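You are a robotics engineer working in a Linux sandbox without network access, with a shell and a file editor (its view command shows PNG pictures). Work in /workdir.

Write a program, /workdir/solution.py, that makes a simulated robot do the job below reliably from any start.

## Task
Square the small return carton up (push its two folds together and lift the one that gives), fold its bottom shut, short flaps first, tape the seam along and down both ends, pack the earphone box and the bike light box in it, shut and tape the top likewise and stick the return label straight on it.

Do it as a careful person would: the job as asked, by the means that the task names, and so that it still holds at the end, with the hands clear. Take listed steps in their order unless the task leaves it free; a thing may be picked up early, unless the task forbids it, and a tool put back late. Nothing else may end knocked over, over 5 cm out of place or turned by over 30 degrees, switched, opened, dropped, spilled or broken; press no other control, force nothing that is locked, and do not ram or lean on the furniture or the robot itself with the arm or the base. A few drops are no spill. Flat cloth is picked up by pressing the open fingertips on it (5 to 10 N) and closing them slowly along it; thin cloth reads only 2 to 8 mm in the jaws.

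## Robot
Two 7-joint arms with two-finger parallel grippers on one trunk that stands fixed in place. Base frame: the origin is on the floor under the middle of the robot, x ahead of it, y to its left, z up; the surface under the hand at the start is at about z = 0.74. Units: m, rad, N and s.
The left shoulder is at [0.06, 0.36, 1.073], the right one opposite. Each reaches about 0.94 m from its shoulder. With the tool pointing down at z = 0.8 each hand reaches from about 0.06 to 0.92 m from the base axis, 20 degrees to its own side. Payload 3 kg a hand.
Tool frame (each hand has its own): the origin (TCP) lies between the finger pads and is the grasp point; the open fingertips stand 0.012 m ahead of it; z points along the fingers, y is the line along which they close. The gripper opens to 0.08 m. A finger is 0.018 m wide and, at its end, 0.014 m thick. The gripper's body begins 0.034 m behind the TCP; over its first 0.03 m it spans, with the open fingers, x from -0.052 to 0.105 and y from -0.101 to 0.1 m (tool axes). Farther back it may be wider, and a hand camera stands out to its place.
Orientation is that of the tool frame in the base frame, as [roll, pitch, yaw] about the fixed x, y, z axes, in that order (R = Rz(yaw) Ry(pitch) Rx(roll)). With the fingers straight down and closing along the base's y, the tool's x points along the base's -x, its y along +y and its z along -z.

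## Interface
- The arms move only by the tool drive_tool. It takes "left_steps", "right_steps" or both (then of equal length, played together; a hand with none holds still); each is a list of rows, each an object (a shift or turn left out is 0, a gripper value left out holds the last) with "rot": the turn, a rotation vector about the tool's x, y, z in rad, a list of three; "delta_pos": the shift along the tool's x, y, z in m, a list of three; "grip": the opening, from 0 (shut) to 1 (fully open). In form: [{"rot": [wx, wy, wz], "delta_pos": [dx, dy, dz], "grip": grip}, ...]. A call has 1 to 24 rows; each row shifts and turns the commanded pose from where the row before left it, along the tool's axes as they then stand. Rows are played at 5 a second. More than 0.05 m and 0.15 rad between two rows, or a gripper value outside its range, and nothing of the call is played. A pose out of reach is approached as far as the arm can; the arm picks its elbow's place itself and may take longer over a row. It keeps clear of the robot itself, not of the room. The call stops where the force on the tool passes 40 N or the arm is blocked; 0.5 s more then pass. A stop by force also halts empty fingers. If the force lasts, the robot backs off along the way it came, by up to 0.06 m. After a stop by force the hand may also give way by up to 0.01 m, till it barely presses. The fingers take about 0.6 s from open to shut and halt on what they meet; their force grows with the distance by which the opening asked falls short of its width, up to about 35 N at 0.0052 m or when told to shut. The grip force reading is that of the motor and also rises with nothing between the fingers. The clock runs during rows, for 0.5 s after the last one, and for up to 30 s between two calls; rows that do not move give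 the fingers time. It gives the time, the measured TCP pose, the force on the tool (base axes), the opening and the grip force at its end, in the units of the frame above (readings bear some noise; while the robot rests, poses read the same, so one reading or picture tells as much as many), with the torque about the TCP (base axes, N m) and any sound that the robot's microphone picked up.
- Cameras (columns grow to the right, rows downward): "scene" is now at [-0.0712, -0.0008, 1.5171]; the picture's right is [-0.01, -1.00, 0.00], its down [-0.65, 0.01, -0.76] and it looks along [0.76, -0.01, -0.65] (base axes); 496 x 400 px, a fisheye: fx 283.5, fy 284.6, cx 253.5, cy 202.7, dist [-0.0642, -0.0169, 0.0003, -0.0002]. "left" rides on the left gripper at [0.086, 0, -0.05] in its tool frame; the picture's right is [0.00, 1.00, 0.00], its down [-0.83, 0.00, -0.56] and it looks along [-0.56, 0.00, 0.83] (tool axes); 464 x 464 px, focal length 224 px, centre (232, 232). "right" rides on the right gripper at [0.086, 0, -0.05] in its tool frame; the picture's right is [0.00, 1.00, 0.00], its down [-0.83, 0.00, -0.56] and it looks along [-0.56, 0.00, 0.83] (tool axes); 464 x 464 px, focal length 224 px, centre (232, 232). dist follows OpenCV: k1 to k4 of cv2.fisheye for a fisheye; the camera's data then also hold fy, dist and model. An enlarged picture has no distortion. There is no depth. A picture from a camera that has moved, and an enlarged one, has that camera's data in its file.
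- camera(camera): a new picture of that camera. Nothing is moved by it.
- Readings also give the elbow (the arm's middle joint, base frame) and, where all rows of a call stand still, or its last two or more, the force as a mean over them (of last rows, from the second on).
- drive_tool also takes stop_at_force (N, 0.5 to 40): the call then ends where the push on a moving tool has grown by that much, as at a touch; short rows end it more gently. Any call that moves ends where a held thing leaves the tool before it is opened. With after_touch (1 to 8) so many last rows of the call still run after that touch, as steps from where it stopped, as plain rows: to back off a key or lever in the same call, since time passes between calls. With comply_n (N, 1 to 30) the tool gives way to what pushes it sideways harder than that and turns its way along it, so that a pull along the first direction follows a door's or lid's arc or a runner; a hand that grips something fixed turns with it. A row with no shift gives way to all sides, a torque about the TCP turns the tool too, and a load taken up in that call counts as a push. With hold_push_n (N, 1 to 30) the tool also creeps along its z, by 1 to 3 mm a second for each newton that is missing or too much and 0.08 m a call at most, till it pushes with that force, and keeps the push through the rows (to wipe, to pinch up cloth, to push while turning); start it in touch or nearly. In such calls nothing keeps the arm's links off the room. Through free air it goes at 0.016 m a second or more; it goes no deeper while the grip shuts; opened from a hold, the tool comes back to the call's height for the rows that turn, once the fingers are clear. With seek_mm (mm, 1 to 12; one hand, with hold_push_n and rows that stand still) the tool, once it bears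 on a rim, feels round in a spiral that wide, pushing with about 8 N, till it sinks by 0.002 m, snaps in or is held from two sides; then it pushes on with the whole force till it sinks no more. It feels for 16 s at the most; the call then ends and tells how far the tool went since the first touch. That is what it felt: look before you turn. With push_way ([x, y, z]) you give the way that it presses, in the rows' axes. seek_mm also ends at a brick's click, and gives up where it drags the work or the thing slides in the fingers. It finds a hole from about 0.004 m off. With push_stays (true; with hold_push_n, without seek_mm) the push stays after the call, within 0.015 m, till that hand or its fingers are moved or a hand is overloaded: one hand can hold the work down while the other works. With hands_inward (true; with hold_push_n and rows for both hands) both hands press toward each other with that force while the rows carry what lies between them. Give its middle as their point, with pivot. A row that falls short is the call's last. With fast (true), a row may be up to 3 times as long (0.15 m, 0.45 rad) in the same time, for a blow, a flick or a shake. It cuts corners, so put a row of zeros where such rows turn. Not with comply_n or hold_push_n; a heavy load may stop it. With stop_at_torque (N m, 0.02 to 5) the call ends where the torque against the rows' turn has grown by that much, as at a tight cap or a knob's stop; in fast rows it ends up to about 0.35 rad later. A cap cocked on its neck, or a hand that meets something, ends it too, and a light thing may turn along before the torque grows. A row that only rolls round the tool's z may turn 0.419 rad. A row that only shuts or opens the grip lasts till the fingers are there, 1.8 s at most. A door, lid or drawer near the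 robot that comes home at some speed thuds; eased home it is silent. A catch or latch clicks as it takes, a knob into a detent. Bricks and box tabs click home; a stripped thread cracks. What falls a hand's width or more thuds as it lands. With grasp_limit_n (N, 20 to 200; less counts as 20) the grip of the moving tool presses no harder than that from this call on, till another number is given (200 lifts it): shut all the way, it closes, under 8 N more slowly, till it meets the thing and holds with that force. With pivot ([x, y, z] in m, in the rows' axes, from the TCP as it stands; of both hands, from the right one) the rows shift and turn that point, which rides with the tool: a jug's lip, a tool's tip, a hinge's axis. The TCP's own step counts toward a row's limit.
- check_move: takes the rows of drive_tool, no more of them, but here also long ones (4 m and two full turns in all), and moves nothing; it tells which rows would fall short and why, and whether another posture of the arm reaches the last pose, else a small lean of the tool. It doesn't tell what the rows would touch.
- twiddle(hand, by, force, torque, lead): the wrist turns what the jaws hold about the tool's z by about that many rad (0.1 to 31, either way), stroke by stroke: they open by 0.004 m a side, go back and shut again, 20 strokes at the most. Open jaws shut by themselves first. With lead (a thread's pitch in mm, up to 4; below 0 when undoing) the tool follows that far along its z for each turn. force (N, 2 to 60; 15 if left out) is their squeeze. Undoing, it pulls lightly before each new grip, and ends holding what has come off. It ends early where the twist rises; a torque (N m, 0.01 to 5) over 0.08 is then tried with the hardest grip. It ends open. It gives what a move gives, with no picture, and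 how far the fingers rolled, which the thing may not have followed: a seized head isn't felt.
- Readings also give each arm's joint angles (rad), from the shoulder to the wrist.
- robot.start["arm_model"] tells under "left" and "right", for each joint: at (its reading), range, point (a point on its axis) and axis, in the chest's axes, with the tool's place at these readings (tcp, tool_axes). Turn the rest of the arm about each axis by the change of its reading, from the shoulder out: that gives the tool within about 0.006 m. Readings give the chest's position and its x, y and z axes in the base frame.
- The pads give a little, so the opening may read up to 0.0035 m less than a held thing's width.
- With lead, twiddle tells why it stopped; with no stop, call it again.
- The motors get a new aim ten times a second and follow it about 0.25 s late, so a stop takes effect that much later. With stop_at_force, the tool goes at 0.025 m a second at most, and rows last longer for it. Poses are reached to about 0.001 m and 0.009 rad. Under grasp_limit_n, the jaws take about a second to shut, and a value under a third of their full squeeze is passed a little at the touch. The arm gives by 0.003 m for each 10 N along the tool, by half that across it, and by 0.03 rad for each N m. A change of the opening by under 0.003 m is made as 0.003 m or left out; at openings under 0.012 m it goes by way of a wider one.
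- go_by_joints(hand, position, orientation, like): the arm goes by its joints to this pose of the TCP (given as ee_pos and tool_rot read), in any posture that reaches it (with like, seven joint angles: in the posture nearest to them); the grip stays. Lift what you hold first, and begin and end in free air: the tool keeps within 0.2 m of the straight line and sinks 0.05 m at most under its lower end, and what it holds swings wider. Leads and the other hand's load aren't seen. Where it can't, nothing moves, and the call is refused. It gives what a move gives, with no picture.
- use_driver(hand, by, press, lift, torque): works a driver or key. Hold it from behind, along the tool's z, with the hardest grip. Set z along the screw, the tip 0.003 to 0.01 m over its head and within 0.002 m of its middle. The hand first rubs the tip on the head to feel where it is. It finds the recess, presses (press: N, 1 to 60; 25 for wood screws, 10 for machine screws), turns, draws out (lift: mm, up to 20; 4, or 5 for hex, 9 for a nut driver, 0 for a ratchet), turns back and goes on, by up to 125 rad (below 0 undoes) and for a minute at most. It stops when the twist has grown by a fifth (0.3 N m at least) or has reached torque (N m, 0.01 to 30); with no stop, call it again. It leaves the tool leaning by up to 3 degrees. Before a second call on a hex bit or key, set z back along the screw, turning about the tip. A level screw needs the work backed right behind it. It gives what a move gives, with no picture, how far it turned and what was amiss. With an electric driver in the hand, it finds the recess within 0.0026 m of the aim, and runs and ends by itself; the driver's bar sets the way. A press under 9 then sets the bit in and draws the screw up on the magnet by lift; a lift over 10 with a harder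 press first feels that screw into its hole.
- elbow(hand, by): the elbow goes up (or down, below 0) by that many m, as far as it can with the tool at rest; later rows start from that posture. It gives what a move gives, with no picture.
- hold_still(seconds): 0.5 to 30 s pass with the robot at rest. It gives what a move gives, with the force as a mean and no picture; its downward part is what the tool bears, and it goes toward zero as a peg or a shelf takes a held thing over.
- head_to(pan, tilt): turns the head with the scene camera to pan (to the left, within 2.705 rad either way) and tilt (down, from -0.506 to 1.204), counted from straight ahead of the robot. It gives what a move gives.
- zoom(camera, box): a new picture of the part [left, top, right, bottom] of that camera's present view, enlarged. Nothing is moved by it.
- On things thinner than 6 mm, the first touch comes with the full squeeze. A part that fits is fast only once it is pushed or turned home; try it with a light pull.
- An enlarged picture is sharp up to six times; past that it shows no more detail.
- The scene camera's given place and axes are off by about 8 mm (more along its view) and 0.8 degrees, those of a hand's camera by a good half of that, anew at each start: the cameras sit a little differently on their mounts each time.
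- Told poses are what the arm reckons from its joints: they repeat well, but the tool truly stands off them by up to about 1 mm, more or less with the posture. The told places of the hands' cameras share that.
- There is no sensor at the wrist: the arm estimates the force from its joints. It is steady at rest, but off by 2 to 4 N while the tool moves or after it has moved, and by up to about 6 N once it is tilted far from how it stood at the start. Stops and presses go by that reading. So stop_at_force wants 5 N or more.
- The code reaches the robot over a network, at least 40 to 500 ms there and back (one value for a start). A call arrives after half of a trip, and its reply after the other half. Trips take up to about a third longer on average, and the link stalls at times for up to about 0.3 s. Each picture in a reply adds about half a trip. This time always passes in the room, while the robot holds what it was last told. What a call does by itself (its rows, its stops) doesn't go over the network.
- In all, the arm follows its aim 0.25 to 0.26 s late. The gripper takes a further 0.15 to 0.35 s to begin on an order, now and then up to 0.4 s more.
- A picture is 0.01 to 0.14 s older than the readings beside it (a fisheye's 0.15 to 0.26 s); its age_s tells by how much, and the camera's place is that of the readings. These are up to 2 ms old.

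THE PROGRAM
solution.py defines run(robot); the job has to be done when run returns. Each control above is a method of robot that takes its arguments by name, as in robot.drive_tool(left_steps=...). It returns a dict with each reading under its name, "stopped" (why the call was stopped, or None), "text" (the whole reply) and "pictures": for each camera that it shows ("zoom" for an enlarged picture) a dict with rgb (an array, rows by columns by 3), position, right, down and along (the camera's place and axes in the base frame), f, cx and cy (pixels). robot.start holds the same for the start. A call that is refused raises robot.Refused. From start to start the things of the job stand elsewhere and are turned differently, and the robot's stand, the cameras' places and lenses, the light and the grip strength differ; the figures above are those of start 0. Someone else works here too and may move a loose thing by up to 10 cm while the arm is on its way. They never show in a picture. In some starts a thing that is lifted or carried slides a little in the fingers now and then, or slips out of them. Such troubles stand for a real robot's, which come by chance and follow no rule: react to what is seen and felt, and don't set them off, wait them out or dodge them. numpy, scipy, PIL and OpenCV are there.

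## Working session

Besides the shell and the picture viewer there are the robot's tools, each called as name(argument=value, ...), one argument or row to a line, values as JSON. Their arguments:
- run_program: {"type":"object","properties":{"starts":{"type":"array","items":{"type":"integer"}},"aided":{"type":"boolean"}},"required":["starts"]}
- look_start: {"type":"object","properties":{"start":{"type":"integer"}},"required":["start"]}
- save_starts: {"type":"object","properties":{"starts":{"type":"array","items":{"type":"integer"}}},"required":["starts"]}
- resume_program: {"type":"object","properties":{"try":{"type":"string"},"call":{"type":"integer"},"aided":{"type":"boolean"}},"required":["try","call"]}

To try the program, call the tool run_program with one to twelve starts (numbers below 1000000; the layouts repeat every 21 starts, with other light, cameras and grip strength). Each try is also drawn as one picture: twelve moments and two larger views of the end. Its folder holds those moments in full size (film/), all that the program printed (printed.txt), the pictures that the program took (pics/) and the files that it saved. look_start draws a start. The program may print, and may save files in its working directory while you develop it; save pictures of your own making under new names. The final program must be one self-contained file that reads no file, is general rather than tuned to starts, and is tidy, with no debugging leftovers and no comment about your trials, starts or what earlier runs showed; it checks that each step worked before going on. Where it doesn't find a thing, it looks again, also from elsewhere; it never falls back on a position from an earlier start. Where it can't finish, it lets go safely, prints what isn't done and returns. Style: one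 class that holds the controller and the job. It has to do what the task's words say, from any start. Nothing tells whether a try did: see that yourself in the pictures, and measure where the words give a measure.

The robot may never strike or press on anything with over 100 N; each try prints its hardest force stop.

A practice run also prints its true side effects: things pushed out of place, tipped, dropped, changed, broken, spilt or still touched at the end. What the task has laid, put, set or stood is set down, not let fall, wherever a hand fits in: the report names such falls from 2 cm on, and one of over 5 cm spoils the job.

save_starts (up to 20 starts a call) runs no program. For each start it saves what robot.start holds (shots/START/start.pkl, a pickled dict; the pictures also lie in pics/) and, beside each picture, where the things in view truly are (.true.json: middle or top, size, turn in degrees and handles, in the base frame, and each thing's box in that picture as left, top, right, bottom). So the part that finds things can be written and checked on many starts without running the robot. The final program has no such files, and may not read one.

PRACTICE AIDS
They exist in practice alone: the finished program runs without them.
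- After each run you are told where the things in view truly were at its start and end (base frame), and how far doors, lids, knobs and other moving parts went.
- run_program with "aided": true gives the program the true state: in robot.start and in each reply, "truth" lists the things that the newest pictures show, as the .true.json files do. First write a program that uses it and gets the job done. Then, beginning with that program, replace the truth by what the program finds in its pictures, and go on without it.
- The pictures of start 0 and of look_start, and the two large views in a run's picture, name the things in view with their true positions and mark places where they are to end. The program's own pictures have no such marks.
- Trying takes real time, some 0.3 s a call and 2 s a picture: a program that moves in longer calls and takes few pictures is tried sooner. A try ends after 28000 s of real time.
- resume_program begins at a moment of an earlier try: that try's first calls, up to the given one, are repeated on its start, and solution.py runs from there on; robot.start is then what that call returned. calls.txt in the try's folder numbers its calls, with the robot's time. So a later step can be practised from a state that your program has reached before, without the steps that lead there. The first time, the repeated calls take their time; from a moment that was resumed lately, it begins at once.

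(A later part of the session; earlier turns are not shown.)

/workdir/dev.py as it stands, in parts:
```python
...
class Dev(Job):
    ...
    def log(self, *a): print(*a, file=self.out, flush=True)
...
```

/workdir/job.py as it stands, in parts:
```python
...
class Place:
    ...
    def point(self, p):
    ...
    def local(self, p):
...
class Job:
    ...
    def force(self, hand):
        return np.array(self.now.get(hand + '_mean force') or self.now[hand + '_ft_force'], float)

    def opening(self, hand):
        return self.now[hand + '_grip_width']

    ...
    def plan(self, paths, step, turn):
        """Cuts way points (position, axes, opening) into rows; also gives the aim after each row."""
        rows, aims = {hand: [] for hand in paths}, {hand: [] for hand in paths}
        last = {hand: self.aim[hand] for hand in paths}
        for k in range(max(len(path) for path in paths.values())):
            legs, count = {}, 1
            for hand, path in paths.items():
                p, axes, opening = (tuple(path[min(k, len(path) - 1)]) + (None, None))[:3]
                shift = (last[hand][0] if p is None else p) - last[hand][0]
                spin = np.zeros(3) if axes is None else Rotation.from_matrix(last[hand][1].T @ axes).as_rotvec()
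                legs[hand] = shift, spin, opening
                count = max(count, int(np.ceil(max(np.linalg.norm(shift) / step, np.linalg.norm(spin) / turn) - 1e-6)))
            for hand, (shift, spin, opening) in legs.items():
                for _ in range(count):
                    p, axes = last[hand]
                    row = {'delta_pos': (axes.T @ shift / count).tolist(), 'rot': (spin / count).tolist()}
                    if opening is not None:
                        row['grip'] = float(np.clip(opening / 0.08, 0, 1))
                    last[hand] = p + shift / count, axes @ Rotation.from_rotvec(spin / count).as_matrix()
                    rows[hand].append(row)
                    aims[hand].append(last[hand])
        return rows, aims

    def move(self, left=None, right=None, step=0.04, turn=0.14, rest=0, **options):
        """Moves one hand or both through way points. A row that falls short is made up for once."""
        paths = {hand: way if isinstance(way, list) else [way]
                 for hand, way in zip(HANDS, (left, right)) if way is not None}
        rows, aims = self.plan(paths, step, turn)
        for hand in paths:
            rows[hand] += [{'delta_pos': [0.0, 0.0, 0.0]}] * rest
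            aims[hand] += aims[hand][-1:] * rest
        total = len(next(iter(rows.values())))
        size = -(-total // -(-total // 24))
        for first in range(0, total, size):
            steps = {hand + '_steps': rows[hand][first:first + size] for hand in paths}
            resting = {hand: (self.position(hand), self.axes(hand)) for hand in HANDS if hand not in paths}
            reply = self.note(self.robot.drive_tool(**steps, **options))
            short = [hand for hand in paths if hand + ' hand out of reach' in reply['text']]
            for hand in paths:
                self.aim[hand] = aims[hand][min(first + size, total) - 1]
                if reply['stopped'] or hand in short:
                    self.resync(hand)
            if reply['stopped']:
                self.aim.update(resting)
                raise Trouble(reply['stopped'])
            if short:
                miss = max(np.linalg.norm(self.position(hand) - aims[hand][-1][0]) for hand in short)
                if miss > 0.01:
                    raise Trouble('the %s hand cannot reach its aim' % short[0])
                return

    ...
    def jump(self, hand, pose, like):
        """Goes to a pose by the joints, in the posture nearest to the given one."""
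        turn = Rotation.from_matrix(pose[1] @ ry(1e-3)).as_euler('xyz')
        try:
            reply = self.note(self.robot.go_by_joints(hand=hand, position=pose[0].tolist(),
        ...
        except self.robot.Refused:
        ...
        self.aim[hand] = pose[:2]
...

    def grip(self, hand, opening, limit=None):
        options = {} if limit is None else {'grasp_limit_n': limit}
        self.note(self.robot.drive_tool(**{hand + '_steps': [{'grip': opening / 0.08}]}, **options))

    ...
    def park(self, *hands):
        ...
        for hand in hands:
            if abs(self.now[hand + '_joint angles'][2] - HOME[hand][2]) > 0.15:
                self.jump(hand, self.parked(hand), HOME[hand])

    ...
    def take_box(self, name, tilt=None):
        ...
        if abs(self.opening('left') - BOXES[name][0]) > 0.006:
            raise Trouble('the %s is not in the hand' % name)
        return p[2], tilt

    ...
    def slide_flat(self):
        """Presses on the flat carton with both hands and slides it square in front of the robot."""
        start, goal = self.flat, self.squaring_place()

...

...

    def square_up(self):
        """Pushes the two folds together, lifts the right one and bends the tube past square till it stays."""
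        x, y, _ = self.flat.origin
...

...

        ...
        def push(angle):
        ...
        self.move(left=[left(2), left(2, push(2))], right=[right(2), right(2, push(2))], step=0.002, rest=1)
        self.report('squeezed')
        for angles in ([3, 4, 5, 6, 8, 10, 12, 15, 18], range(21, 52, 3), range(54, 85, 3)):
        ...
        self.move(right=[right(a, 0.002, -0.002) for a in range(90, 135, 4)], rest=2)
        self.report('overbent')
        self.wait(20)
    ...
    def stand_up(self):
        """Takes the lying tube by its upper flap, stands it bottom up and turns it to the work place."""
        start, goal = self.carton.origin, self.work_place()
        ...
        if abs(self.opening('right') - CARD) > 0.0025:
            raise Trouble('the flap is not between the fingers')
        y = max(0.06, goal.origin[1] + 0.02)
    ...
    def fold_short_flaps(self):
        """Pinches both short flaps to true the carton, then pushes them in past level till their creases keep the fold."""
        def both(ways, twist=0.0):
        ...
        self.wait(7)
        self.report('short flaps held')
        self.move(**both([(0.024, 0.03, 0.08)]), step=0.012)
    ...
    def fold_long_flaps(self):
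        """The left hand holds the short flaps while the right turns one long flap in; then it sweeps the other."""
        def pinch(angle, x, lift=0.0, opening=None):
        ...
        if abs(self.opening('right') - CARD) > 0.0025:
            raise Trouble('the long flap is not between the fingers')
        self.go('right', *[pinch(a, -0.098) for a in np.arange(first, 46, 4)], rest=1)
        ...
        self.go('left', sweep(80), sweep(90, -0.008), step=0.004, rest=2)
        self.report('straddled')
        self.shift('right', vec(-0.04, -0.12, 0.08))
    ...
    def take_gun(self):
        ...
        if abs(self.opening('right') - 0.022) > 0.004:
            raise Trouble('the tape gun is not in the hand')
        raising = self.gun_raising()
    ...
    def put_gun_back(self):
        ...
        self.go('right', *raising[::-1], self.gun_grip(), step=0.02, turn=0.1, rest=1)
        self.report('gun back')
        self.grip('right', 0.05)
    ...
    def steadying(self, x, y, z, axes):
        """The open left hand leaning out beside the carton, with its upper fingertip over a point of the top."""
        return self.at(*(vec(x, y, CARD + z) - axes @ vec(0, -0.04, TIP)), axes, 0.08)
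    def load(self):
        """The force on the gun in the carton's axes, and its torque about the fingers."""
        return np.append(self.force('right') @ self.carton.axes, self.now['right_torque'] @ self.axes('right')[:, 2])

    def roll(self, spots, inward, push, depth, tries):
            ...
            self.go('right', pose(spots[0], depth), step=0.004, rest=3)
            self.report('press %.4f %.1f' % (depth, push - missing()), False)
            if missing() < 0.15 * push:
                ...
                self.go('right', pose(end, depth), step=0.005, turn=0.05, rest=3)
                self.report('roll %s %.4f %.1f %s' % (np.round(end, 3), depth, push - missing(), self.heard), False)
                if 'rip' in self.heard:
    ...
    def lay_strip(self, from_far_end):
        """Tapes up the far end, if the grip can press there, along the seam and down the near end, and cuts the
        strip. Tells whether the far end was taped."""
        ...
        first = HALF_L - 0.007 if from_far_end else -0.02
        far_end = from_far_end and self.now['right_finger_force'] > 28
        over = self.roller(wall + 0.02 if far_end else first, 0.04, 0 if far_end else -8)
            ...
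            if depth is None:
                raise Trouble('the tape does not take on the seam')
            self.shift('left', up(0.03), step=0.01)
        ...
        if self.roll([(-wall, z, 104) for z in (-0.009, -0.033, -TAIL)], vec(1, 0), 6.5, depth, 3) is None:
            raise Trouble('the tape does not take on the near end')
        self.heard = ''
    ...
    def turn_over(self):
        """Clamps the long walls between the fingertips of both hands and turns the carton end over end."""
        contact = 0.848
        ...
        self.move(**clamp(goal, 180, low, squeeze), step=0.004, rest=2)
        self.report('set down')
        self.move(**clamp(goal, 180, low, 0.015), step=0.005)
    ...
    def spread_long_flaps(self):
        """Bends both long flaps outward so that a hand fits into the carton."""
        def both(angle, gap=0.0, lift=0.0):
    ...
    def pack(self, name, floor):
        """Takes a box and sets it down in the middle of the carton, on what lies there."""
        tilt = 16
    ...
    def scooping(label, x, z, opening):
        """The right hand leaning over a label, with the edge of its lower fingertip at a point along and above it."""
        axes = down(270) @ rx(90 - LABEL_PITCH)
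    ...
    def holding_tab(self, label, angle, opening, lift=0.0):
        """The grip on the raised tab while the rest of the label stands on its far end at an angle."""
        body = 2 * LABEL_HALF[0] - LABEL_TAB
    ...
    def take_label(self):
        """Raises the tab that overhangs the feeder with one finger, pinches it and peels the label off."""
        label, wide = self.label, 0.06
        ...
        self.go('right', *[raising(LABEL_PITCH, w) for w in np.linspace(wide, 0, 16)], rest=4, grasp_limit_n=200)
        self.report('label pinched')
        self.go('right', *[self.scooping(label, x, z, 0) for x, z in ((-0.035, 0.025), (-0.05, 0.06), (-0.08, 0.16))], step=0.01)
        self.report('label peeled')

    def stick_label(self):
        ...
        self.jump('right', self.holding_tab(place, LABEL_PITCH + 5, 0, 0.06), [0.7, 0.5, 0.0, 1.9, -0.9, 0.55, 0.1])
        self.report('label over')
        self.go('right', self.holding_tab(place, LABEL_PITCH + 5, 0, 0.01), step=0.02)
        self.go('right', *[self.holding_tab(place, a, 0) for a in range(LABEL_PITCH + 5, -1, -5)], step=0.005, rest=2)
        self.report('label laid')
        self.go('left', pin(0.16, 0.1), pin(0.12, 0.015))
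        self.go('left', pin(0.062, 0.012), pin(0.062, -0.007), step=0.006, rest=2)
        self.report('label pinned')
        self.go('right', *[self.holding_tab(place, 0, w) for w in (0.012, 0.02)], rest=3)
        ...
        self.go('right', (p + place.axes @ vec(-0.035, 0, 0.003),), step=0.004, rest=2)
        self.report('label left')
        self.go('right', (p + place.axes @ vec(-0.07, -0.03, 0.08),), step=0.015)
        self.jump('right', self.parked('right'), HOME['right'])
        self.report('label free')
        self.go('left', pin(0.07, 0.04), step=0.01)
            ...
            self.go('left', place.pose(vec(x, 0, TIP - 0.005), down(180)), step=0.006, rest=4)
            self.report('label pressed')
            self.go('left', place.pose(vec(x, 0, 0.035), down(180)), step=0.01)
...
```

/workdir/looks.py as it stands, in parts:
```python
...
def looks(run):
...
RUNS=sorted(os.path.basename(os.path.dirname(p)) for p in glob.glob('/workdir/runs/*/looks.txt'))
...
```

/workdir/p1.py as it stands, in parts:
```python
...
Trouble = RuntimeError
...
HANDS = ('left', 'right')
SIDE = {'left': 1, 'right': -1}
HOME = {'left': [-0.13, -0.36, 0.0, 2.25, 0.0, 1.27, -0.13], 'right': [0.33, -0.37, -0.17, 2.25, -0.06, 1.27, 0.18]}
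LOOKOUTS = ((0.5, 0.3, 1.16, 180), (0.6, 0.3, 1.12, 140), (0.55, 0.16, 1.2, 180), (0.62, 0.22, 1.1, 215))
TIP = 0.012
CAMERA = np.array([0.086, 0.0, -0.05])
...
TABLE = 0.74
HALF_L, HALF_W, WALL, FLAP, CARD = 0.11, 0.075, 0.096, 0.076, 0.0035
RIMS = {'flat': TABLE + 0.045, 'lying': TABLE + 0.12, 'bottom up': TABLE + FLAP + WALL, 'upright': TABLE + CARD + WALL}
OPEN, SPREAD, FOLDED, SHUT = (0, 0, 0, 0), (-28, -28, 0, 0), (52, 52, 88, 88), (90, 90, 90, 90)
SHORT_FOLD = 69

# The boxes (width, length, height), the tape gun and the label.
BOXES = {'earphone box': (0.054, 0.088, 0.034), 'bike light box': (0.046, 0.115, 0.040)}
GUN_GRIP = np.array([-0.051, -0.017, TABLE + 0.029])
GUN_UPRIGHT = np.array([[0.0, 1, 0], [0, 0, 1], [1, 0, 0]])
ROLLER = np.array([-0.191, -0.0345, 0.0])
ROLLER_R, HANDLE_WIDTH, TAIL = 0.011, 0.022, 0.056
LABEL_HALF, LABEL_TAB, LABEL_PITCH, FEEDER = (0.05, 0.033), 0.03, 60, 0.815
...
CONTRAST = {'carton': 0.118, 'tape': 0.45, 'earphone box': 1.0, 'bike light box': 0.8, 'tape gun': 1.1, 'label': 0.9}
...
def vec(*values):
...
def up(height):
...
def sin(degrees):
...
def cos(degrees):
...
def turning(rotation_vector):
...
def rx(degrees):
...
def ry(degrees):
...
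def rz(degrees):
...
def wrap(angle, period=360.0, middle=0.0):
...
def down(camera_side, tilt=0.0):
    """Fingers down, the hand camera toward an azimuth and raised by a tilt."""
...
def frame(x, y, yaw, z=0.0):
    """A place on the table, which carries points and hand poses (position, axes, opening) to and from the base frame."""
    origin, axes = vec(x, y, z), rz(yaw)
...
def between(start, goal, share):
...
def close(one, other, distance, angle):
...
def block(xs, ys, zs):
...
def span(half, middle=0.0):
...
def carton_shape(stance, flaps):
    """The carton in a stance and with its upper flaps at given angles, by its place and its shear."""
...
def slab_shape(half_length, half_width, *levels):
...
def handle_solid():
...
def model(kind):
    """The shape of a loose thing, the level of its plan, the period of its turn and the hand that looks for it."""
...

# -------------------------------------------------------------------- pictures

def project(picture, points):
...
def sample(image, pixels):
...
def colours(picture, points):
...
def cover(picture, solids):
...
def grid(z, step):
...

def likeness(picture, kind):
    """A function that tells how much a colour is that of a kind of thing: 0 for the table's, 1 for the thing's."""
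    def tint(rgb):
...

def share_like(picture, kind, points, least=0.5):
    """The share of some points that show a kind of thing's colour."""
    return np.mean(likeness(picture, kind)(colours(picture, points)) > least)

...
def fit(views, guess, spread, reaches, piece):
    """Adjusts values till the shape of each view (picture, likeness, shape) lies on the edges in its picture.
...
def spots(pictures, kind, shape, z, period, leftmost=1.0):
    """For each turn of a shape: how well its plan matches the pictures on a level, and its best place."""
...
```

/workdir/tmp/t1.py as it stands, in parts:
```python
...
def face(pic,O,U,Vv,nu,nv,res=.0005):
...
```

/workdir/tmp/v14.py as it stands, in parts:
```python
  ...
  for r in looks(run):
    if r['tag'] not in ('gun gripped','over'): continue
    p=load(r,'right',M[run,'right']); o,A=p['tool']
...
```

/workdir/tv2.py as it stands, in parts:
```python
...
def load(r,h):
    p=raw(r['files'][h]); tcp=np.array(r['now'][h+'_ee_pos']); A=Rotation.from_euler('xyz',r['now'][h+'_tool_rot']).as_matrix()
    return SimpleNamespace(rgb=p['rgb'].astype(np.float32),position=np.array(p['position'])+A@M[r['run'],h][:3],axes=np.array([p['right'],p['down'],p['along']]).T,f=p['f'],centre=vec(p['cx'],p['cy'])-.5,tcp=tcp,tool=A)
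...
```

```bash
cd /workdir && python3 - <<'EOF'
s=open('p1.py').read()
a=s.index('def likeness('); b=s.index('def share_like(')
s=s[:a]+'''def tint(rgb, kind):
    r, g, b = np.moveaxis(np.log(rgb + 2.0), -1, 0)
    return {'carton': 2 * g - r - b, 'tape': g - b, 'earphone box': b - np.maximum(r, g),
            'bike light box': g - np.maximum(r, b), 'tape gun': r - g - np.maximum(g - b, 0),
            'label': np.minimum(g, b)}[kind] / CONTRAST[kind]


def likeness(picture, kind):
    """A function that tells how much a colour is that of a kind of thing: 0 for the table's, 1 for the thing's."""
    table = sample(cv2.blur(picture.rgb, (5, 5)), project(picture, grid(TABLE, 0.01)[12:50, 20:122]))
    table = table[np.isfinite(table[..., 0])]
    level = np.percentile(tint(table, kind), 35 if kind == 'carton' else 50) if table.size else 0
    return lambda rgb: np.clip(np.nan_to_num(tint(rgb, kind) - level), -0.3, 1.3)


'''+s[b:]
s=s.replace("return np.mean(likeness(picture, kind)(colours(picture, points)) > least)","return np.mean(likeness(picture, kind)(colours(picture, points[None])) > least)")
open('p1.py','w').write(s)
EOF
cat > tmp/w3.py <<'EOF'
import sys; sys.path.insert(0,'/workdir')
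from tv2 import *
np.set_printoptions(precision=1)
for run in RUNS:
  for r in looks(run):
    if r['tag']!='over': continue
    p=load(r,'right')
    def sh(dz,pv): return [p.tcp+(handle_solid()@down(180)@ry(pv).T+vec(0,0,dz))@p.tool.T]
    v,q=fit([(p,lambda c:np.clip(1.3*tint(c,'tape gun'),-.3,1.3),sh)],[0,0],[.005,15],(.012,.008,.005,.003,.002),.004)
    print(run[9:],v*vec(1e3,1),round(v[0]*1e3+191*sin(v[1]),1),round(q,2),end='; ')
EOF
python3 tmp/w3.py
cat > p2.py <<'EOF'


class Job:
    """Drives the robot and does the job, step by step, looking after each step whether it worked."""

    def __init__(self, robot):
        self.robot = robot
        self.mishaps = (Trouble, robot.Refused)
        self.now = robot.start
        self.aim = {hand: (self.position(hand), self.axes(hand)) for hand in HANDS}
        self.heard = ''
        self.mounts = {hand: (np.zeros(3), np.zeros(3)) for hand in HANDS}
        self.pictures = []
        self.things = {}
        self.carton = frame(0.7, 0.0, 0.0)
        self.stance, self.flaps = 'flat', OPEN
        self.front_is_left = True
        self.gun_line = 0.0
        self.gun_home = None
        self.gun_slide = np.zeros(2)
        self.idle_load = np.zeros(4)
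        self.taped = set()
        self.packed = {}
        self.carried = None

    # ---------------------------------------------------------------- motion

    def position(self, hand):
        return np.array(self.now[hand + '_ee_pos'], float)

    def axes(self, hand):
        return Rotation.from_euler('xyz', self.now[hand + '_tool_rot']).as_matrix()

    def force(self, hand):
        return np.array(self.now.get(hand + '_mean force') or self.now[hand + '_ft_force'], float)

    def opening(self, hand):
        return self.now[hand + '_grip_width']

    def lag(self, hand):
        """How far something holds a hand off its aim."""
        return self.position(hand) - self.aim[hand][0]

    def note(self, reply):
        self.now = reply
        self.heard += ' '.join(line for line in reply['text'].splitlines() if line.startswith('heard'))
        return reply

    def plan(self, paths, step, turn):
        """Cuts way points (position, axes, opening) into rows; also gives the aim after each row."""
        rows, aims = {hand: [] for hand in paths}, {hand: [] for hand in paths}
        last = {hand: self.aim[hand] for hand in paths}
        for k in range(max(len(path) for path in paths.values())):
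            legs, count = {}, 1
            for hand, path in paths.items():
                p, axes, opening = (tuple(path[min(k, len(path) - 1)]) + (None, None))[:3]
                shift = p - last[hand][0]
                spin = np.zeros(3) if axes is None else Rotation.from_matrix(last[hand][1].T @ axes).as_rotvec()
                legs[hand] = shift, spin, opening
                count = max(count, int(np.ceil(max(np.linalg.norm(shift) / step, np.linalg.norm(spin) / turn) - 1e-6)))
            for hand, (shift, spin, opening) in legs.items():
                for _ in range(count):
                    p, axes = last[hand]
                    row = {'delta_pos': (axes.T @ shift / count).tolist(), 'rot': (spin / count).tolist()}
                    if opening is not None:
                        row['grip'] = float(np.clip(opening / 0.08, 0, 1))
                    last[hand] = p + shift / count, axes @ Rotation.from_rotvec(spin / count).as_matrix()
                    rows[hand].append(row)
                    aims[hand].append(last[hand])
        return rows, aims

    def move(self, left=None, right=None, step=0.04, turn=0.14, rest=0, slack=0.01, **options):
        """Moves one hand or both through way points. A stop is trouble, and so is ending over slack short."""
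        paths = {hand: way if isinstance(way, list) else [way] for hand, way in zip(HANDS, (left, right)) if way is not None}
        rows, aims = self.plan(paths, step, turn)
        for hand in paths:
            rows[hand] += [{'delta_pos': [0.0, 0.0, 0.0]}] * rest
            aims[hand] += aims[hand][-1:] * rest
        total = len(next(iter(rows.values())))
        size = int(np.ceil(total / np.ceil(total / 24)))
        for first in range(0, total, size):
            steps = {hand + '_steps': rows[hand][first:first + size] for hand in paths}
            resting = {hand: (self.position(hand), self.axes(hand)) for hand in HANDS if hand not in paths}
            reply = self.note(self.robot.drive_tool(**steps, **options))
            short = [hand for hand in paths if hand + ' hand out of reach' in reply['text']]
            for hand in paths:
                arrived = not reply['stopped'] and hand not in short
                self.aim[hand] = aims[hand][min(first + size, total) - 1] if arrived else (self.position(hand), self.axes(hand))
            if reply['stopped']:
                self.aim.update(resting)
                raise Trouble(reply['stopped'])
            if any(np.linalg.norm(self.position(hand) - aims[hand][-1][0]) > slack for hand in short):
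                raise Trouble('the %s hand cannot reach its aim' % short[0])
            if short:
                return

    def go(self, hand, *ways, **options):
        self.move(**{hand: list(ways)}, **options)

    def both(self, *ways, **options):
        """Moves both hands through way points, each given as a pose for either hand."""
        self.move(**{hand: [way[hand] for way in ways] for hand in HANDS}, **options)

    def shift(self, hand, by, **options):
        self.go(hand, (self.aim[hand][0] + by,), **options)

    def jump(self, hand, pose, like):
        """Goes to a pose by the joints, in the posture nearest to the given one."""
        turn = Rotation.from_matrix(pose[1] @ ry(1e-3)).as_euler('xyz')
        try:
            reply = self.robot.go_by_joints(hand=hand, position=pose[0].tolist(), orientation=turn.tolist(), like=list(like))
        except self.robot.Refused:
            self.go(hand, pose[:2], step=0.03, turn=0.08)
            return
        self.note(reply)
        self.aim[hand] = (self.position(hand), self.axes(hand)) if reply['stopped'] else pose[:2]
        if reply['stopped']:
            raise Trouble(reply['stopped'])

    def grip(self, hand, opening, limit=None):
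        options = {} if limit is None else {'grasp_limit_n': limit}
        self.note(self.robot.drive_tool(**{hand + '_steps': [{'grip': opening / 0.08}]}, **options))

    def wait(self, seconds):
        self.note(self.robot.hold_still(seconds=seconds))

    @staticmethod
    def parked(hand):
        return vec(0.5, 0.3 * SIDE[hand], 1.16), down(180)

    def is_parked(self, hand):
        return np.linalg.norm(self.aim[hand][0] - self.parked(hand)[0]) < 0.002

    def park(self, *hands):
        """Takes hands up and out of the way, and their arms into the usual posture."""
        paths = {}
        for hand in hands:
            x, y, z = self.aim[hand][0]
            if not self.is_parked(hand):
                paths[hand] = [(vec(min(x, 0.74), y, max(z, self.rim + 0.11, 0.95)),), self.parked(hand)]
        if paths:
            self.move(**paths)
        for hand in hands:
            if abs(self.now[hand + '_joint angles'][2] - HOME[hand][2]) > 0.15:
                self.jump(hand, self.parked(hand), HOME[hand])

    def withdraw(self, hand):
        """Opens a hand a little, draws it back along its fingers and parks it."""
        if self.is_parked(hand):
            return
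        p, axes = self.aim[hand]
        back = p - 0.06 * axes[:, 2]
        self.grip(hand, min(0.08, self.opening(hand) + 0.03))
        self.go(hand, (back,), (vec(back[0], back[1], max(back[2], 1.06)),), step=0.025, slack=1.0)
        self.jump(hand, self.parked(hand), HOME[hand])

    def let_go(self):
        """After a mishap: sets down what a hand still carries and frees both hands."""
        carried, self.carried = self.carried, None
        remedies = [lambda hand=hand: self.withdraw(hand) for hand in HANDS * 2]
        if carried and self.opening(carried.hand) > 0.015:
            remedies.insert(0, carried.set_down)
        for remedy in remedies:
            try:
                remedy()
            except self.mishaps as mishap:
                print('While letting go:', mishap)

    def attempt(self, action, *args):
        """Does something and tells whether it went without a mishap."""
        try:
            action(*args)
        except self.mishaps as mishap:
            print('Mishap:', mishap)
            self.let_go()
            return False
        return True

    # ---------------------------------------------------------------- looking

    @property
    def rim(self):
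        return RIMS[self.stance]

    def picture(self, hand):
        """A new picture of a hand's camera, placed as the camera truly sits on its mount."""
        shot = self.robot.camera(camera=hand)['pictures'][hand]
        tcp, tool = self.position(hand), self.axes(hand)
        shift, turn = self.mounts[hand]
        spin = tool @ turning(turn) @ tool.T
        return SimpleNamespace(rgb=np.asarray(shot['rgb'], np.float32), f=shot['f'], centre=vec(shot['cx'], shot['cy']) - 0.5,
                               position=tcp + spin @ (vec(*shot['position']) + tool @ shift - tcp),
                               axes=spin @ np.array([shot['right'], shot['down'], shot['along']]).T, tcp=tcp, tool=tool)

    def calibrate_by_pads(self, hand):
        """Finds how far a camera sits off its told place from where it sees its own finger pads."""
        picture, inner = self.picture(hand), self.opening(hand) / 2
        pads = [block(span(0.009), (side * inner, side * (inner + 0.0085)), span(0.009)) for side in (1, -1)]

        def shape(*shift):
            return [picture.tcp + (pad - vec(*shift)) @ picture.tool.T for pad in pads]

        def like(rgb):
            return np.clip((2.6 - rgb.mean(-1) / dark) / 1.6, -0.3, 1.3)

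        dark = np.percentile(picture.rgb.mean(2)[cover(picture, shape(0, 0, 0)) > 0], 30) + 1e-3
        shift, quality = fit([(picture, like, shape)], [0] * 3, [0.005] * 3, (0.012, 0.008, 0.005, 0.003, 0.002, 0.002), 0.003)
        if quality > 0.4:
            self.mounts[hand] = shift, np.zeros(3)
        self.report('pads %s %s %.2f' % (hand, np.round(shift * 1000, 1), quality))

    def calibrate_by_carton(self, pictures):
        """Finds how each camera is turned on its mount from pairs of pictures of the flat carton."""
        def view(picture, first):
            def shape(x, y, yaw, *turns):
                spin = picture.tool @ turning(turns[first:first + 3]) @ picture.tool.T
                return [picture.tcp + (solid - picture.tcp) @ spin for solid in carton_shape('flat', OPEN)(x, y, yaw)]
            return picture, likeness(picture, 'carton'), shape

        views = [view(picture, 3 * (k % 2)) for k, picture in enumerate(pictures)]
        values, quality = fit(views, [self.carton.x, self.carton.y, self.carton.yaw] + [0] * 6, [0.02, 0.02, 5] + [0.3] * 6,
                              (0.02, 0.012, 0.008, 0.005, 0.004, 0.003), 0.02)
        if quality > 0.5:
            self.mounts = {hand: (self.mounts[hand][0], turn) for hand, turn in zip(HANDS, (values[3:6], values[6:]))}
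        self.report('mounts %s %.2f' % (np.round(values[3:], 2), quality))

    def see(self, kind, hand):
        """Looks for a loose thing in a new picture and tells whether it is there."""
        shape, level, period, _ = model(kind)
        picture = self.picture(hand)
        score, guess = max(spots([picture], kind, shape, level, period, self.gun_line - 0.05 if kind == 'label' else 1.0))
        values, quality = fit([(picture, likeness(picture, kind), shape)], guess, (0.02, 0.02, 10),
                              (0.012, 0.008, 0.005, 0.004, 0.003), 0.008)
        found = score > 0.3
        if found:
            x, y, yaw = values if quality > 0.4 else guess
            self.things[kind] = frame(x, y, wrap(yaw, period, 90 if kind in BOXES else 0), FEEDER if kind == 'label' else 0)
        self.report('see %s %.2f %.2f' % (kind, score, quality))
        return found

    def search(self, kind):
        """Looks over the table for a loose thing, from one place after another."""
        for hand in sorted(HANDS, key=lambda hand: hand != model(kind)[3]):
            self.park(hand)
            for x, y, z, side in LOOKOUTS:
                self.go(hand, (vec(x, y * SIDE[hand], z), down(side * SIDE[hand]), 0.08), rest=2, slack=1.0)
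                if self.see(kind, hand):
                    self.park(hand)
                    return
            self.park(hand)
        raise Trouble('the %s is not to be seen' % kind)

    def approach(self, kind, hover):
        """Hovers over a loose thing until a close picture shows it where the hand expects it, and gives its place."""
        _, _, period, hand = model(kind)
        for _ in range(4):
            expected = self.things[kind]
            hover(expected)
            if not self.see(kind, hand):
                self.withdraw(hand)
                self.search(kind)
                continue
            found = self.things[kind]
            if close(frame(found.x, found.y, wrap(found.yaw, period, expected.yaw)), expected, 0.02, 15):
                return found
        raise Trouble('the %s does not stay in its place' % kind)

    def view_carton(self, azimuth):
        """Pictures of the carton from the left and the right, each from an azimuth counted from straight ahead."""
        distance, slant = (0.46, 34) if self.stance == 'flat' else (0.42, 42)
        middle = 0 if self.stance in ('flat', 'lying') else self.work_place().yaw
        poses = {}
        for hand in HANDS:
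            side = middle + SIDE[hand] * azimuth
            camera = self.carton.point(up(self.rim - 0.04)) + distance * rz(side) @ vec(sin(slant), 0, cos(slant))
            poses[hand] = camera - down(side, 26 - slant) @ CAMERA, down(side, 26 - slant), 0.08
        self.both(poses, rest=2, slack=1.0)
        return [self.picture(hand) for hand in HANDS]

    def match_carton(self, pictures, states):
        """The quality, place and state (stance, flaps) that fit pictures best; what is expected is favoured."""
        likes = [likeness(picture, 'carton') for picture in pictures]

        def match(state, guess, favour):
            views = [(picture, like, carton_shape(*state)) for picture, like in zip(pictures, likes)]
            (x, y, yaw, _), quality = fit(views, [*guess, 0], (0.02, 0.02, 8, 3), (0.04, 0.03, 0.02, 0.012, 0.008, 0.005, 0.004), 0.02)
            return quality + favour + 0.03 * (state == states[0]), frame(x, y, wrap(yaw, 180, self.carton.yaw)), state

        matches = [match(state, (self.carton.x, self.carton.y, self.carton.yaw), 0) for state in states]
        if max(quality for quality, _, _ in matches) < 0.65:
            matches += [match(state, guess, -0.06) for state in states
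                        for _, guess in spots(pictures, 'carton', carton_shape(*state), RIMS[state[0]] - 0.04, 180)[::3]]
        return max(matches, key=lambda found: found[0])

    def find_carton(self, *states):
        """Finds where the carton is and which of some states it is in; the first is the expected one."""
        self.park(*HANDS)
        for azimuth, least in ((130, 0.5), (105, 0.42), (140, 0.4), (120, 0.35)):
            self.pictures = self.view_carton(azimuth)
            quality, place, state = self.match_carton(self.pictures, states or [(self.stance, self.flaps)])
            self.report('match %.2f %s' % (quality, state))
            if quality > least:
                in_full_view = close(place, self.carton, 0.05, 360)
                self.carton, (self.stance, self.flaps) = place, state
                if in_full_view:
                    self.report('found carton')
                    return
        raise Trouble('the carton is not to be seen')

    def survey(self):
        """Calibrates the hand cameras and finds all things."""
        self.both({hand: (*self.parked(hand), 0.08) for hand in HANDS}, rest=2)
        for hand in HANDS:
            self.calibrate_by_pads(hand)
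        overview = [self.picture(hand) for hand in HANDS]
        _, self.carton, _ = self.match_carton(overview, [('flat', OPEN)])
        self.find_carton()
        self.calibrate_by_carton(overview + self.pictures + self.view_carton(90))
        self.search('tape gun')
        self.gun_line = self.things['tape gun'].y
        for kind in ('label', *BOXES):
            self.search(kind)
        self.gun_line += self.gun_crowding()

    # ---------------------------------------------------------------- places

    def squaring_place(self):
        return frame(0.655, max(0.035, self.gun_line + 0.32), 0)

    def work_place(self):
        """Where the carton is folded and taped: clear of the gun, its seam toward the right arm."""
        y = np.clip(self.gun_line + 0.22, 0.0, 0.09)
        return frame(0.64 - 0.15 * y, y, -18 + 75 * y)

    def box_row(self):
        return max(0.445, self.squaring_place().y + 0.33)

    def at(self, x, y, z, axes, opening=None):
        """A pose given along the carton's seam, across it and above the hinges of its long flaps."""
        return self.carton.pose(vec(x, y, self.rim + z), axes, opening)

    # ---------------------------------------------------------------- boxes

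    @staticmethod
    def box_grip(name, box, tilt):
        """The grip on a box from above and its lean along the box; with no tilt given it leans as the reach needs."""
        away = vec(box.x - 0.06, box.y - 0.36)
        bearing = np.degrees(np.arctan2(away[1], away[0]))
        side, across, depth = wrap(box.yaw, 180, bearing + 72), 0.0, -0.001
        if tilt is None:
            lean = np.clip((np.linalg.norm(away) - 0.765) / 0.0042, 0, 28)
            tilt, across, depth = lean * cos(side - bearing), lean * sin(side - bearing), 0.008
        return box.point(up(TABLE + BOXES[name][2] - depth)), down(side, tilt) @ rx(-across), tilt

    def take_box(self, name, tilt=None):
        """Grips a box gently and lifts it. Gives how far the hand is above the box's foot, and the box's height."""
        def hover(box):
            p, axes, _ = self.box_grip(name, box, tilt)
            self.go('left', (p - 0.1 * axes[:, 2] * vec(1, 1, 0) + up(0.1), axes), rest=2)

        self.go('left', (vec(0.6, 0.36, 1.02), down(100), 0.08))
        p, axes, tilt = self.box_grip(name, self.approach(name, hover), tilt)
        self.go('left', (p - 0.045 * axes[:, 2], axes), (p, axes), step=0.02, rest=1)
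        self.grip('left', 0.0, limit=20)
        self.report('gripped ' + name)
        width, _, height = BOXES[name]
        if not height - 0.005 < self.opening('left') < width + 0.006:
            raise Trouble('the %s is not in the hand' % name)
        on_its_side = self.opening('left') < (width + height) / 2 - 0.002
        self.carried = SimpleNamespace(hand='left', set_down=lambda: self.put_box_aside(name, p[2], tilt))
        self.shift('left', up(0.02), step=0.01)
        self.shift('left', up(0.03) - 0.04 * axes[:, 2] * vec(1, 1, 0), step=0.02)
        return p[2] - TABLE, width if on_its_side else height

    def put_box_aside(self, name, height, tilt):
        """Sets the carried box down in the row to the left of the carton, away from the other box."""
        others = [self.things[other].origin for other in BOXES if other != name and other not in self.packed]
        places = [vec(x, self.box_row(), 0) for x in (0.63, 0.76, 0.695, 0.80)]
        place = max(places, key=lambda p: min([np.linalg.norm(p - other) for other in others] + [0.125]))
        x, y, z = self.aim['left'][0]
        if y < 0.3 and self.stance == 'upright':
            self.shift('left', up(max(0.0, 0.98 - z)), step=0.02)
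        self.go('left', (place + up(self.aim['left'][0][2]), down(90, tilt)), (place + up(height + 0.03),))
        self.go('left', (place + up(height + 0.001),), step=0.015, rest=1)
        self.carried = None
        self.grip('left', 0.08)
        self.shift('left', up(0.1))

    def set_aside(self, name, nearest):
        """Sees to it that a box lies within easy reach and no farther right than a line."""
        def move_box():
            self.take_box(name)
            self.carried.set_down()

        for tries_left in range(5, -1, -1):
            self.search(name)
            if self.things[name].y > nearest and self.things[name].x < 0.81:
                return
            if tries_left:
                self.attempt(move_box)
        raise Trouble('the %s cannot be set aside' % name)

    def clear_work_area(self):
        for name in sorted(BOXES, key=lambda name: self.things[name].x):
            self.set_aside(name, self.box_row() - 0.03)

    # ---------------------------------------------------------------- squaring

    def slide_flat(self):
        """Presses on the flat carton with both hands and slides it square in front of the robot."""
        start, goal = self.carton, self.squaring_place()

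        def hands(place, height):
            return {hand: (place.point(vec(0, 0.125 * SIDE[hand], TABLE + 2 * CARD + TIP + height)), down(90 * SIDE[hand]), 0.0)
                    for hand in HANDS}

        aside = frame(start.x, max(start.y, 0.3 * start.y + 0.7 * goal.y), start.yaw)
        self.both(hands(start, 0.12), hands(start, 0.015))
        self.both(hands(start, -0.002), step=0.005, rest=2)
        self.both(*[hands(between(aside, goal, share), -0.002) for share in np.linspace(0, 1, 6)], step=0.012, rest=1)
        self.both(hands(goal, 0.06), step=0.02)
        self.carton = goal

    def push_folds_together(self):
        """Pushes the two folds together, lifts the right one and bends the tube past square till it stays."""
        x, y = self.carton.x, self.carton.y
        tube = min(y + HALF_W, 0.11)

        def base(angle):
            return np.interp(angle, [25, 75], [y + HALF_W, tube])

        def right(angle, gap=0.0, height=0.0):
            hinge = vec(x, base(angle) - HALF_L - 2 * HALF_W * cos(angle), TABLE + CARD + 2 * HALF_W * sin(angle))
            return hinge + vec(0, -0.007 - gap, 0.0115 + height), down(-90, np.interp(angle, [84, 88], [-5, 0])), 0.055

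        def left(angle, gap=0.0, height=0.0):
            edge = vec(x, base(angle) + HALF_L + 0.0025 + gap, TABLE + height + np.interp(angle, [0, 40, 85], [0.0035, 0.006, 0.028]))
            axes = down(90, -np.interp(angle, [0, 30, 85], [8, 16, 38]))
            return edge - axes @ vec(-0.009, 0, TIP), axes, 0.055

        def hands(angle, gap=None, height=0.0):
            gap = -np.interp(angle, [8, 30, 50], [0.009, 0.002, 0.0]) if gap is None else gap
            return {'left': left(angle, gap, height), 'right': right(angle, gap, height)}

        self.both(hands(2, 0.012, 0.06))
        self.both(hands(2, 0.012, 0.007), step=0.02, rest=1)
        self.both(hands(2, 0.012), hands(2, 0.0), hands(2), step=0.002, rest=1)
        self.report('squeezed')
        for angles in ([3, 4, 5, 6, 8, 10, 12, 15, 18], range(21, 52, 3), range(54, 85, 3)):
            self.both(*[hands(angle) for angle in angles], rest=2)
        self.go('right', right(88, 0.001, -0.0035), step=0.002, rest=2)
        self.report('pinned')
        self.go('left', left(85, 0.02, 0.002), step=0.003)
        self.go('left', left(85, 0.05, 0.03), left(85, 0.12, 0.2), self.parked('left'))
        self.go('right', *[right(angle, 0.002, -0.002) for angle in range(90, 135, 4)], rest=2)
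        self.report('overbent')
        self.wait(20)
        self.go('right', *[right(angle, 0.002, -0.002) for angle in range(128, 91, -4)])
        self.go('right', right(92, 0.002, 0.01), step=0.003)
        self.shift('right', vec(-0.02, -0.03, 0.1))
        self.carton, self.stance = frame(x, tube, 0), 'lying'

    def square_up(self):
        self.find_carton()
        for _ in range(7):
            in_place = close(self.carton, self.squaring_place(), 0.02, 2.5)
            self.attempt(self.push_folds_together if in_place else self.slide_flat)
            self.find_carton(*sorted((('lying', OPEN), ('flat', OPEN)), key=lambda state: state[0] != self.stance))
            if self.stance == 'lying':
                return
        raise Trouble('the carton does not stay square')

    def lift_tube(self):
        """Takes the lying tube by its upper flap, stands it bottom up and turns it to the work place."""
        start, goal = self.carton, self.work_place()
        half_height = FLAP + WALL / 2
        grasp = vec(0.019 - half_height, 0, HALF_W + CARD / 2)

        def held(place, pitch=0.0, lift=0.0, back=0.0):
            middle = vec(-back, 0, TABLE + half_height * sin(pitch) + (HALF_W + CARD) * cos(pitch) + lift)
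            return place.pose(middle + ry(pitch) @ grasp, ry(pitch) @ down(-90) @ rx(90))

        self.go('right', (vec(0.5, -0.05, 1.08), down(200), 0.05))
        self.jump('right', held(start, lift=0.12, back=0.055), [1.32, 0.72, -0.35, 1.93, -1.95, 1.14, 1.19])
        self.go('right', held(start, back=0.055))
        self.go('right', held(start), step=0.015, rest=1)
        self.grip('right', 0.0, limit=30)
        self.report('pinched')
        if abs(self.opening('right') - CARD) > 0.0025:
            raise Trouble('the flap is not between the fingers')
        stood, turned = frame(0.6, max(0.06, goal.y + 0.02), 0), frame(goal.x, goal.y, goal.yaw - 90)
        path = [held(between(start, stood, pitch / 90), pitch, np.interp(pitch, [0, 10, 30, 90], [0, 0.01, 0.025, 0.02]))
                for pitch in range(0, 91, 10)]
        path += [held(between(stood, turned, share), 90, 0.02) for share in np.linspace(0.1, 1, 10)]
        self.carton = frame(stood.x, stood.y, 35)
        self.go('right', *path, step=0.02, turn=0.1, rest=1)
        self.go('right', held(turned, 90), step=0.005, rest=2)
        self.grip('right', 0.04)
        self.shift('right', up(0.06), step=0.02)
        self.carton, self.stance = goal, 'bottom up'

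    def stand_bottom_up(self):
        for _ in range(4):
            self.attempt(self.lift_tube)
            self.find_carton(*sorted((('bottom up', OPEN), ('lying', OPEN)), key=lambda state: state[0] != self.stance))
            if self.stance == 'bottom up':
                return
        raise Trouble('the carton cannot be stood up')

    # ---------------------------------------------------------------- shifting the standing carton

    def pushing_height(self):
        """How far above the hinges of the long flaps the fingers go to push the carton about."""
        return FLAP - 0.012 if self.flaps[0] == 0 else -0.012

    def push_round(self, angle):
        """Pushes the carton at opposite corners, so that it turns clockwise on the spot."""
        start = self.carton
        faces = [(side * spot, side * outward) for side in (1, -1)
                 for spot, outward in ((vec(-HALF_L - CARD, 0.05, 0), vec(-1, 0, 0)), (vec(-0.05, -HALF_W - CARD, 0), vec(0, -1, 0)))]
        spot, outward = max(faces, key=lambda face: (rz(start.yaw - angle / 2) @ face[0])[1] / np.linalg.norm(face[0]))

        def hands(turn, gap, lift=0.0):
            place = frame(start.x, start.y, start.yaw - turn, self.rim + self.pushing_height() + lift)
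            finger = abs(place.axes @ outward) @ vec(0.013, 0.009, 0)
            return {hand: (place.point(SIDE[hand] * (spot + outward * (finger + gap))), down(90 * SIDE[hand], -10), 0.0) for hand in HANDS}

        self.both(hands(0, 0.012, 0.1))
        self.both(hands(0, 0.012), step=0.02)
        self.carton = frame(start.x, start.y, start.yaw - angle / 2)
        self.both(*[hands(turn, 0) for turn in np.linspace(0, angle, 19)], step=0.008, rest=1)
        self.both(hands(angle, 0.012), hands(angle, 0.012, 0.1), step=0.015)
        self.carton = frame(start.x, start.y, start.yaw - angle)

    def straighten(self):
        """Takes the carton between the open fingers of both hands and slides it to the work place."""
        start, goal = self.carton, self.work_place()

        def hands(place, gap, lift=0.0):
            return {hand: place.pose(vec(0, SIDE[hand] * (HALF_W + CARD + 0.011 + gap), self.rim + self.pushing_height() + lift),
                                     down(90 * SIDE[hand], -10), 0.08) for hand in HANDS}

        self.both(hands(start, 0.015, 0.1))
        self.both(hands(start, 0.015), step=0.02)
        self.both(hands(start, -0.003), step=0.004, rest=1)
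        self.report('between the hands')
        self.both(*[hands(between(start, goal, share), -0.003) for share in np.linspace(0.2, 1, 5)], step=0.008, turn=0.05, rest=1)
        self.both(hands(goal, 0.015), step=0.005)
        self.both(hands(goal, 0.015, 0.1), step=0.025)
        self.carton = goal

    def bring_to_work_place(self, distance=0.02, angle=4):
        """Turns and slides the standing carton till it is at the work place; a small rest is put up with."""
        goal = self.work_place()
        for tries in range(7):
            if close(self.carton, goal, distance + 0.003 * tries, angle + 0.7 * tries):
                return
            if self.carton.yaw - goal.yaw > 25:
                self.attempt(self.push_round, min(self.carton.yaw - goal.yaw, 92))
            else:
                self.attempt(self.straighten)
            self.find_carton()
        raise Trouble('the carton cannot be brought to its place')

    def turn_round(self):
        """Makes the carton's ends change places."""
        self.carton = frame(self.carton.x, self.carton.y, self.carton.yaw + 180)
        self.front_is_left = not self.front_is_left
        self.taped = {{'near end': 'far end', 'far end': 'near end'}.get(part, part) for part in self.taped}
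        self.bring_to_work_place()

    # ---------------------------------------------------------------- folding

    def fold_short_flaps(self):
        """Pinches both short flaps to true the carton, then pushes them in past level till their creases keep the fold."""
        def hands(out, tip, opening, twist=0.0):
            return {hand: self.at(end * (HALF_L + out), y, tip + TIP - 0.004, down(twist - 90, lean), opening)
                    for hand, end, y, lean in (('left', -1, -0.002, 0), ('right', 1, 0.0076, -15))}

        self.both(hands(0.002, 0.12, 0.05))
        self.both(hands(0.002, 0.058, 0.05), step=0.02)
        self.both(hands(0.002, 0.058, 0.0, 1.0), rest=6, grasp_limit_n=200)
        self.report('trued')
        self.both(hands(0.002, 0.058, 0.012, 1.0), rest=3)
        self.both(hands(0.002, 0.095, 0.012), hands(0.042, 0.095, 0.012), hands(0.042, 0.048, 0.012), step=0.02)
        self.both(*[hands(0.042 - 0.016 * k, 0.048 - 0.016 * k, 0.012 + 0.068 * k) for k in np.linspace(0, 1, 12)], rest=2)
        self.both(hands(0.026, 0.02, 0.08), hands(0.024, 0.0, 0.08), step=0.005, rest=2)
        self.both(hands(0.024, -0.012, 0.08), step=0.004, rest=2)
        self.wait(7)
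        self.report('short flaps held')
        given = all(self.lag(hand)[2] < 0.009 for hand in HANDS)
        self.both(hands(0.024, 0.03, 0.08), step=0.012)
        self.both(hands(0.024, 0.12, 0.08))
        if not given:
            raise Trouble('a short flap has jammed')

    def fold_long_flaps(self):
        """The left hand holds the short flaps while the right turns one long flap in; then it sweeps the other."""
        def pinch(angle, x, lift=0.0):
            return self.at(*(vec(x, -HALF_W, lift) + rx(-angle) @ vec(0, -CARD / 2, 0.052)), rx(-angle) @ down(0, 90))

        def hold(tip):
            return self.at(0, -0.013, tip + 0.0145, down(-90, 25), 0.08)

        def sweep(angle, gap=0.0, lift=0.0):
            r = np.interp(angle, [0, 90], [0.056, 0.035])
            y = HALF_W - r * sin(angle) + (CARD + gap) * cos(angle) - 0.04
            y = max(y, HALF_W - FLAP * sin(angle) + CARD + gap - 0.04) if angle < 0 else y
            return self.at(-0.005, y, r * cos(angle) + (CARD + gap) * sin(angle) + TIP + lift, down(180), 0.08)

        left_angle, right_angle = self.flaps[:2]
        short_flaps_loose = right_angle <= 0
        self.move(left=hold(0.12), right=(self.carton.point(vec(-0.1, -0.25, 1.08)), down(200), 0.05))
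        self.jump('right', pinch(right_angle, -0.19, 0.06), [1.15, 0.33, -0.3, 2.33, -1.88, 1.31, -0.43])
        self.move(left=hold(0.03 if short_flaps_loose else 0.12), right=pinch(right_angle, -0.16), step=0.025)
        self.move(left=hold(-0.001 if short_flaps_loose else 0.12), right=pinch(right_angle, -0.098), step=0.01, rest=1)
        self.grip('right', 0.0, limit=200)
        self.report('holding')
        if abs(self.opening('right') - CARD) > 0.0025:
            raise Trouble('the long flap is not between the fingers')
        if short_flaps_loose:
            self.go('right', *[pinch(angle, -0.098) for angle in np.arange(right_angle, 46, 4)], rest=1)
            p, axes, _ = hold(0)
            self.go('left', (p - 0.03 * axes[:, 2],), step=0.01)
            self.shift('left', up(0.1))
        self.move(left=sweep(left_angle, 0.018, 0.07), right=pinch(65, -0.098))
        self.go('left', sweep(left_angle, 0.018), step=0.025)
        self.go('left', *[sweep(angle) for angle in np.arange(left_angle, 66, 5)], step=0.01, rest=1)
        self.grip('right', 0.012)
        self.go('right', pinch(65, -0.17), step=0.015)
        self.go('left', sweep(80), sweep(90, -0.008), step=0.004, rest=2)
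        self.report('straddled')
        self.shift('right', vec(-0.04, -0.12, 0.08))
        self.jump('right', (vec(0.52, -0.3, 1.05), down(180)), HOME['right'])
        self.wait(2)
        self.shift('left', up(0.05), step=0.012)

    def bend_flaps(self, action, goal, *partly):
        """Works on the flaps until they are seen to rest at the given angles."""
        for _ in range(3):
            before = self.flaps
            possible = (goal, before, *partly) if self.attempt(action) else (before, *partly)
            self.find_carton(*[(self.stance, flaps) for flaps in dict.fromkeys(possible)])
            if self.flaps == goal:
                return
        raise Trouble('the flaps do not stay as they are bent')

    def fold_shut(self):
        self.bring_to_work_place(0.03, 7)
        long_flap = self.flaps[0]
        self.bend_flaps(self.fold_short_flaps, (long_flap, long_flap, SHORT_FOLD, SHORT_FOLD))
        self.bend_flaps(self.fold_long_flaps, FOLDED, FOLDED, (long_flap, *FOLDED[1:]))

    # ---------------------------------------------------------------- the tape gun

    def gun_crowding(self):
        """How far the gun's handle has to come to the left for the palm to clear the label feeder."""
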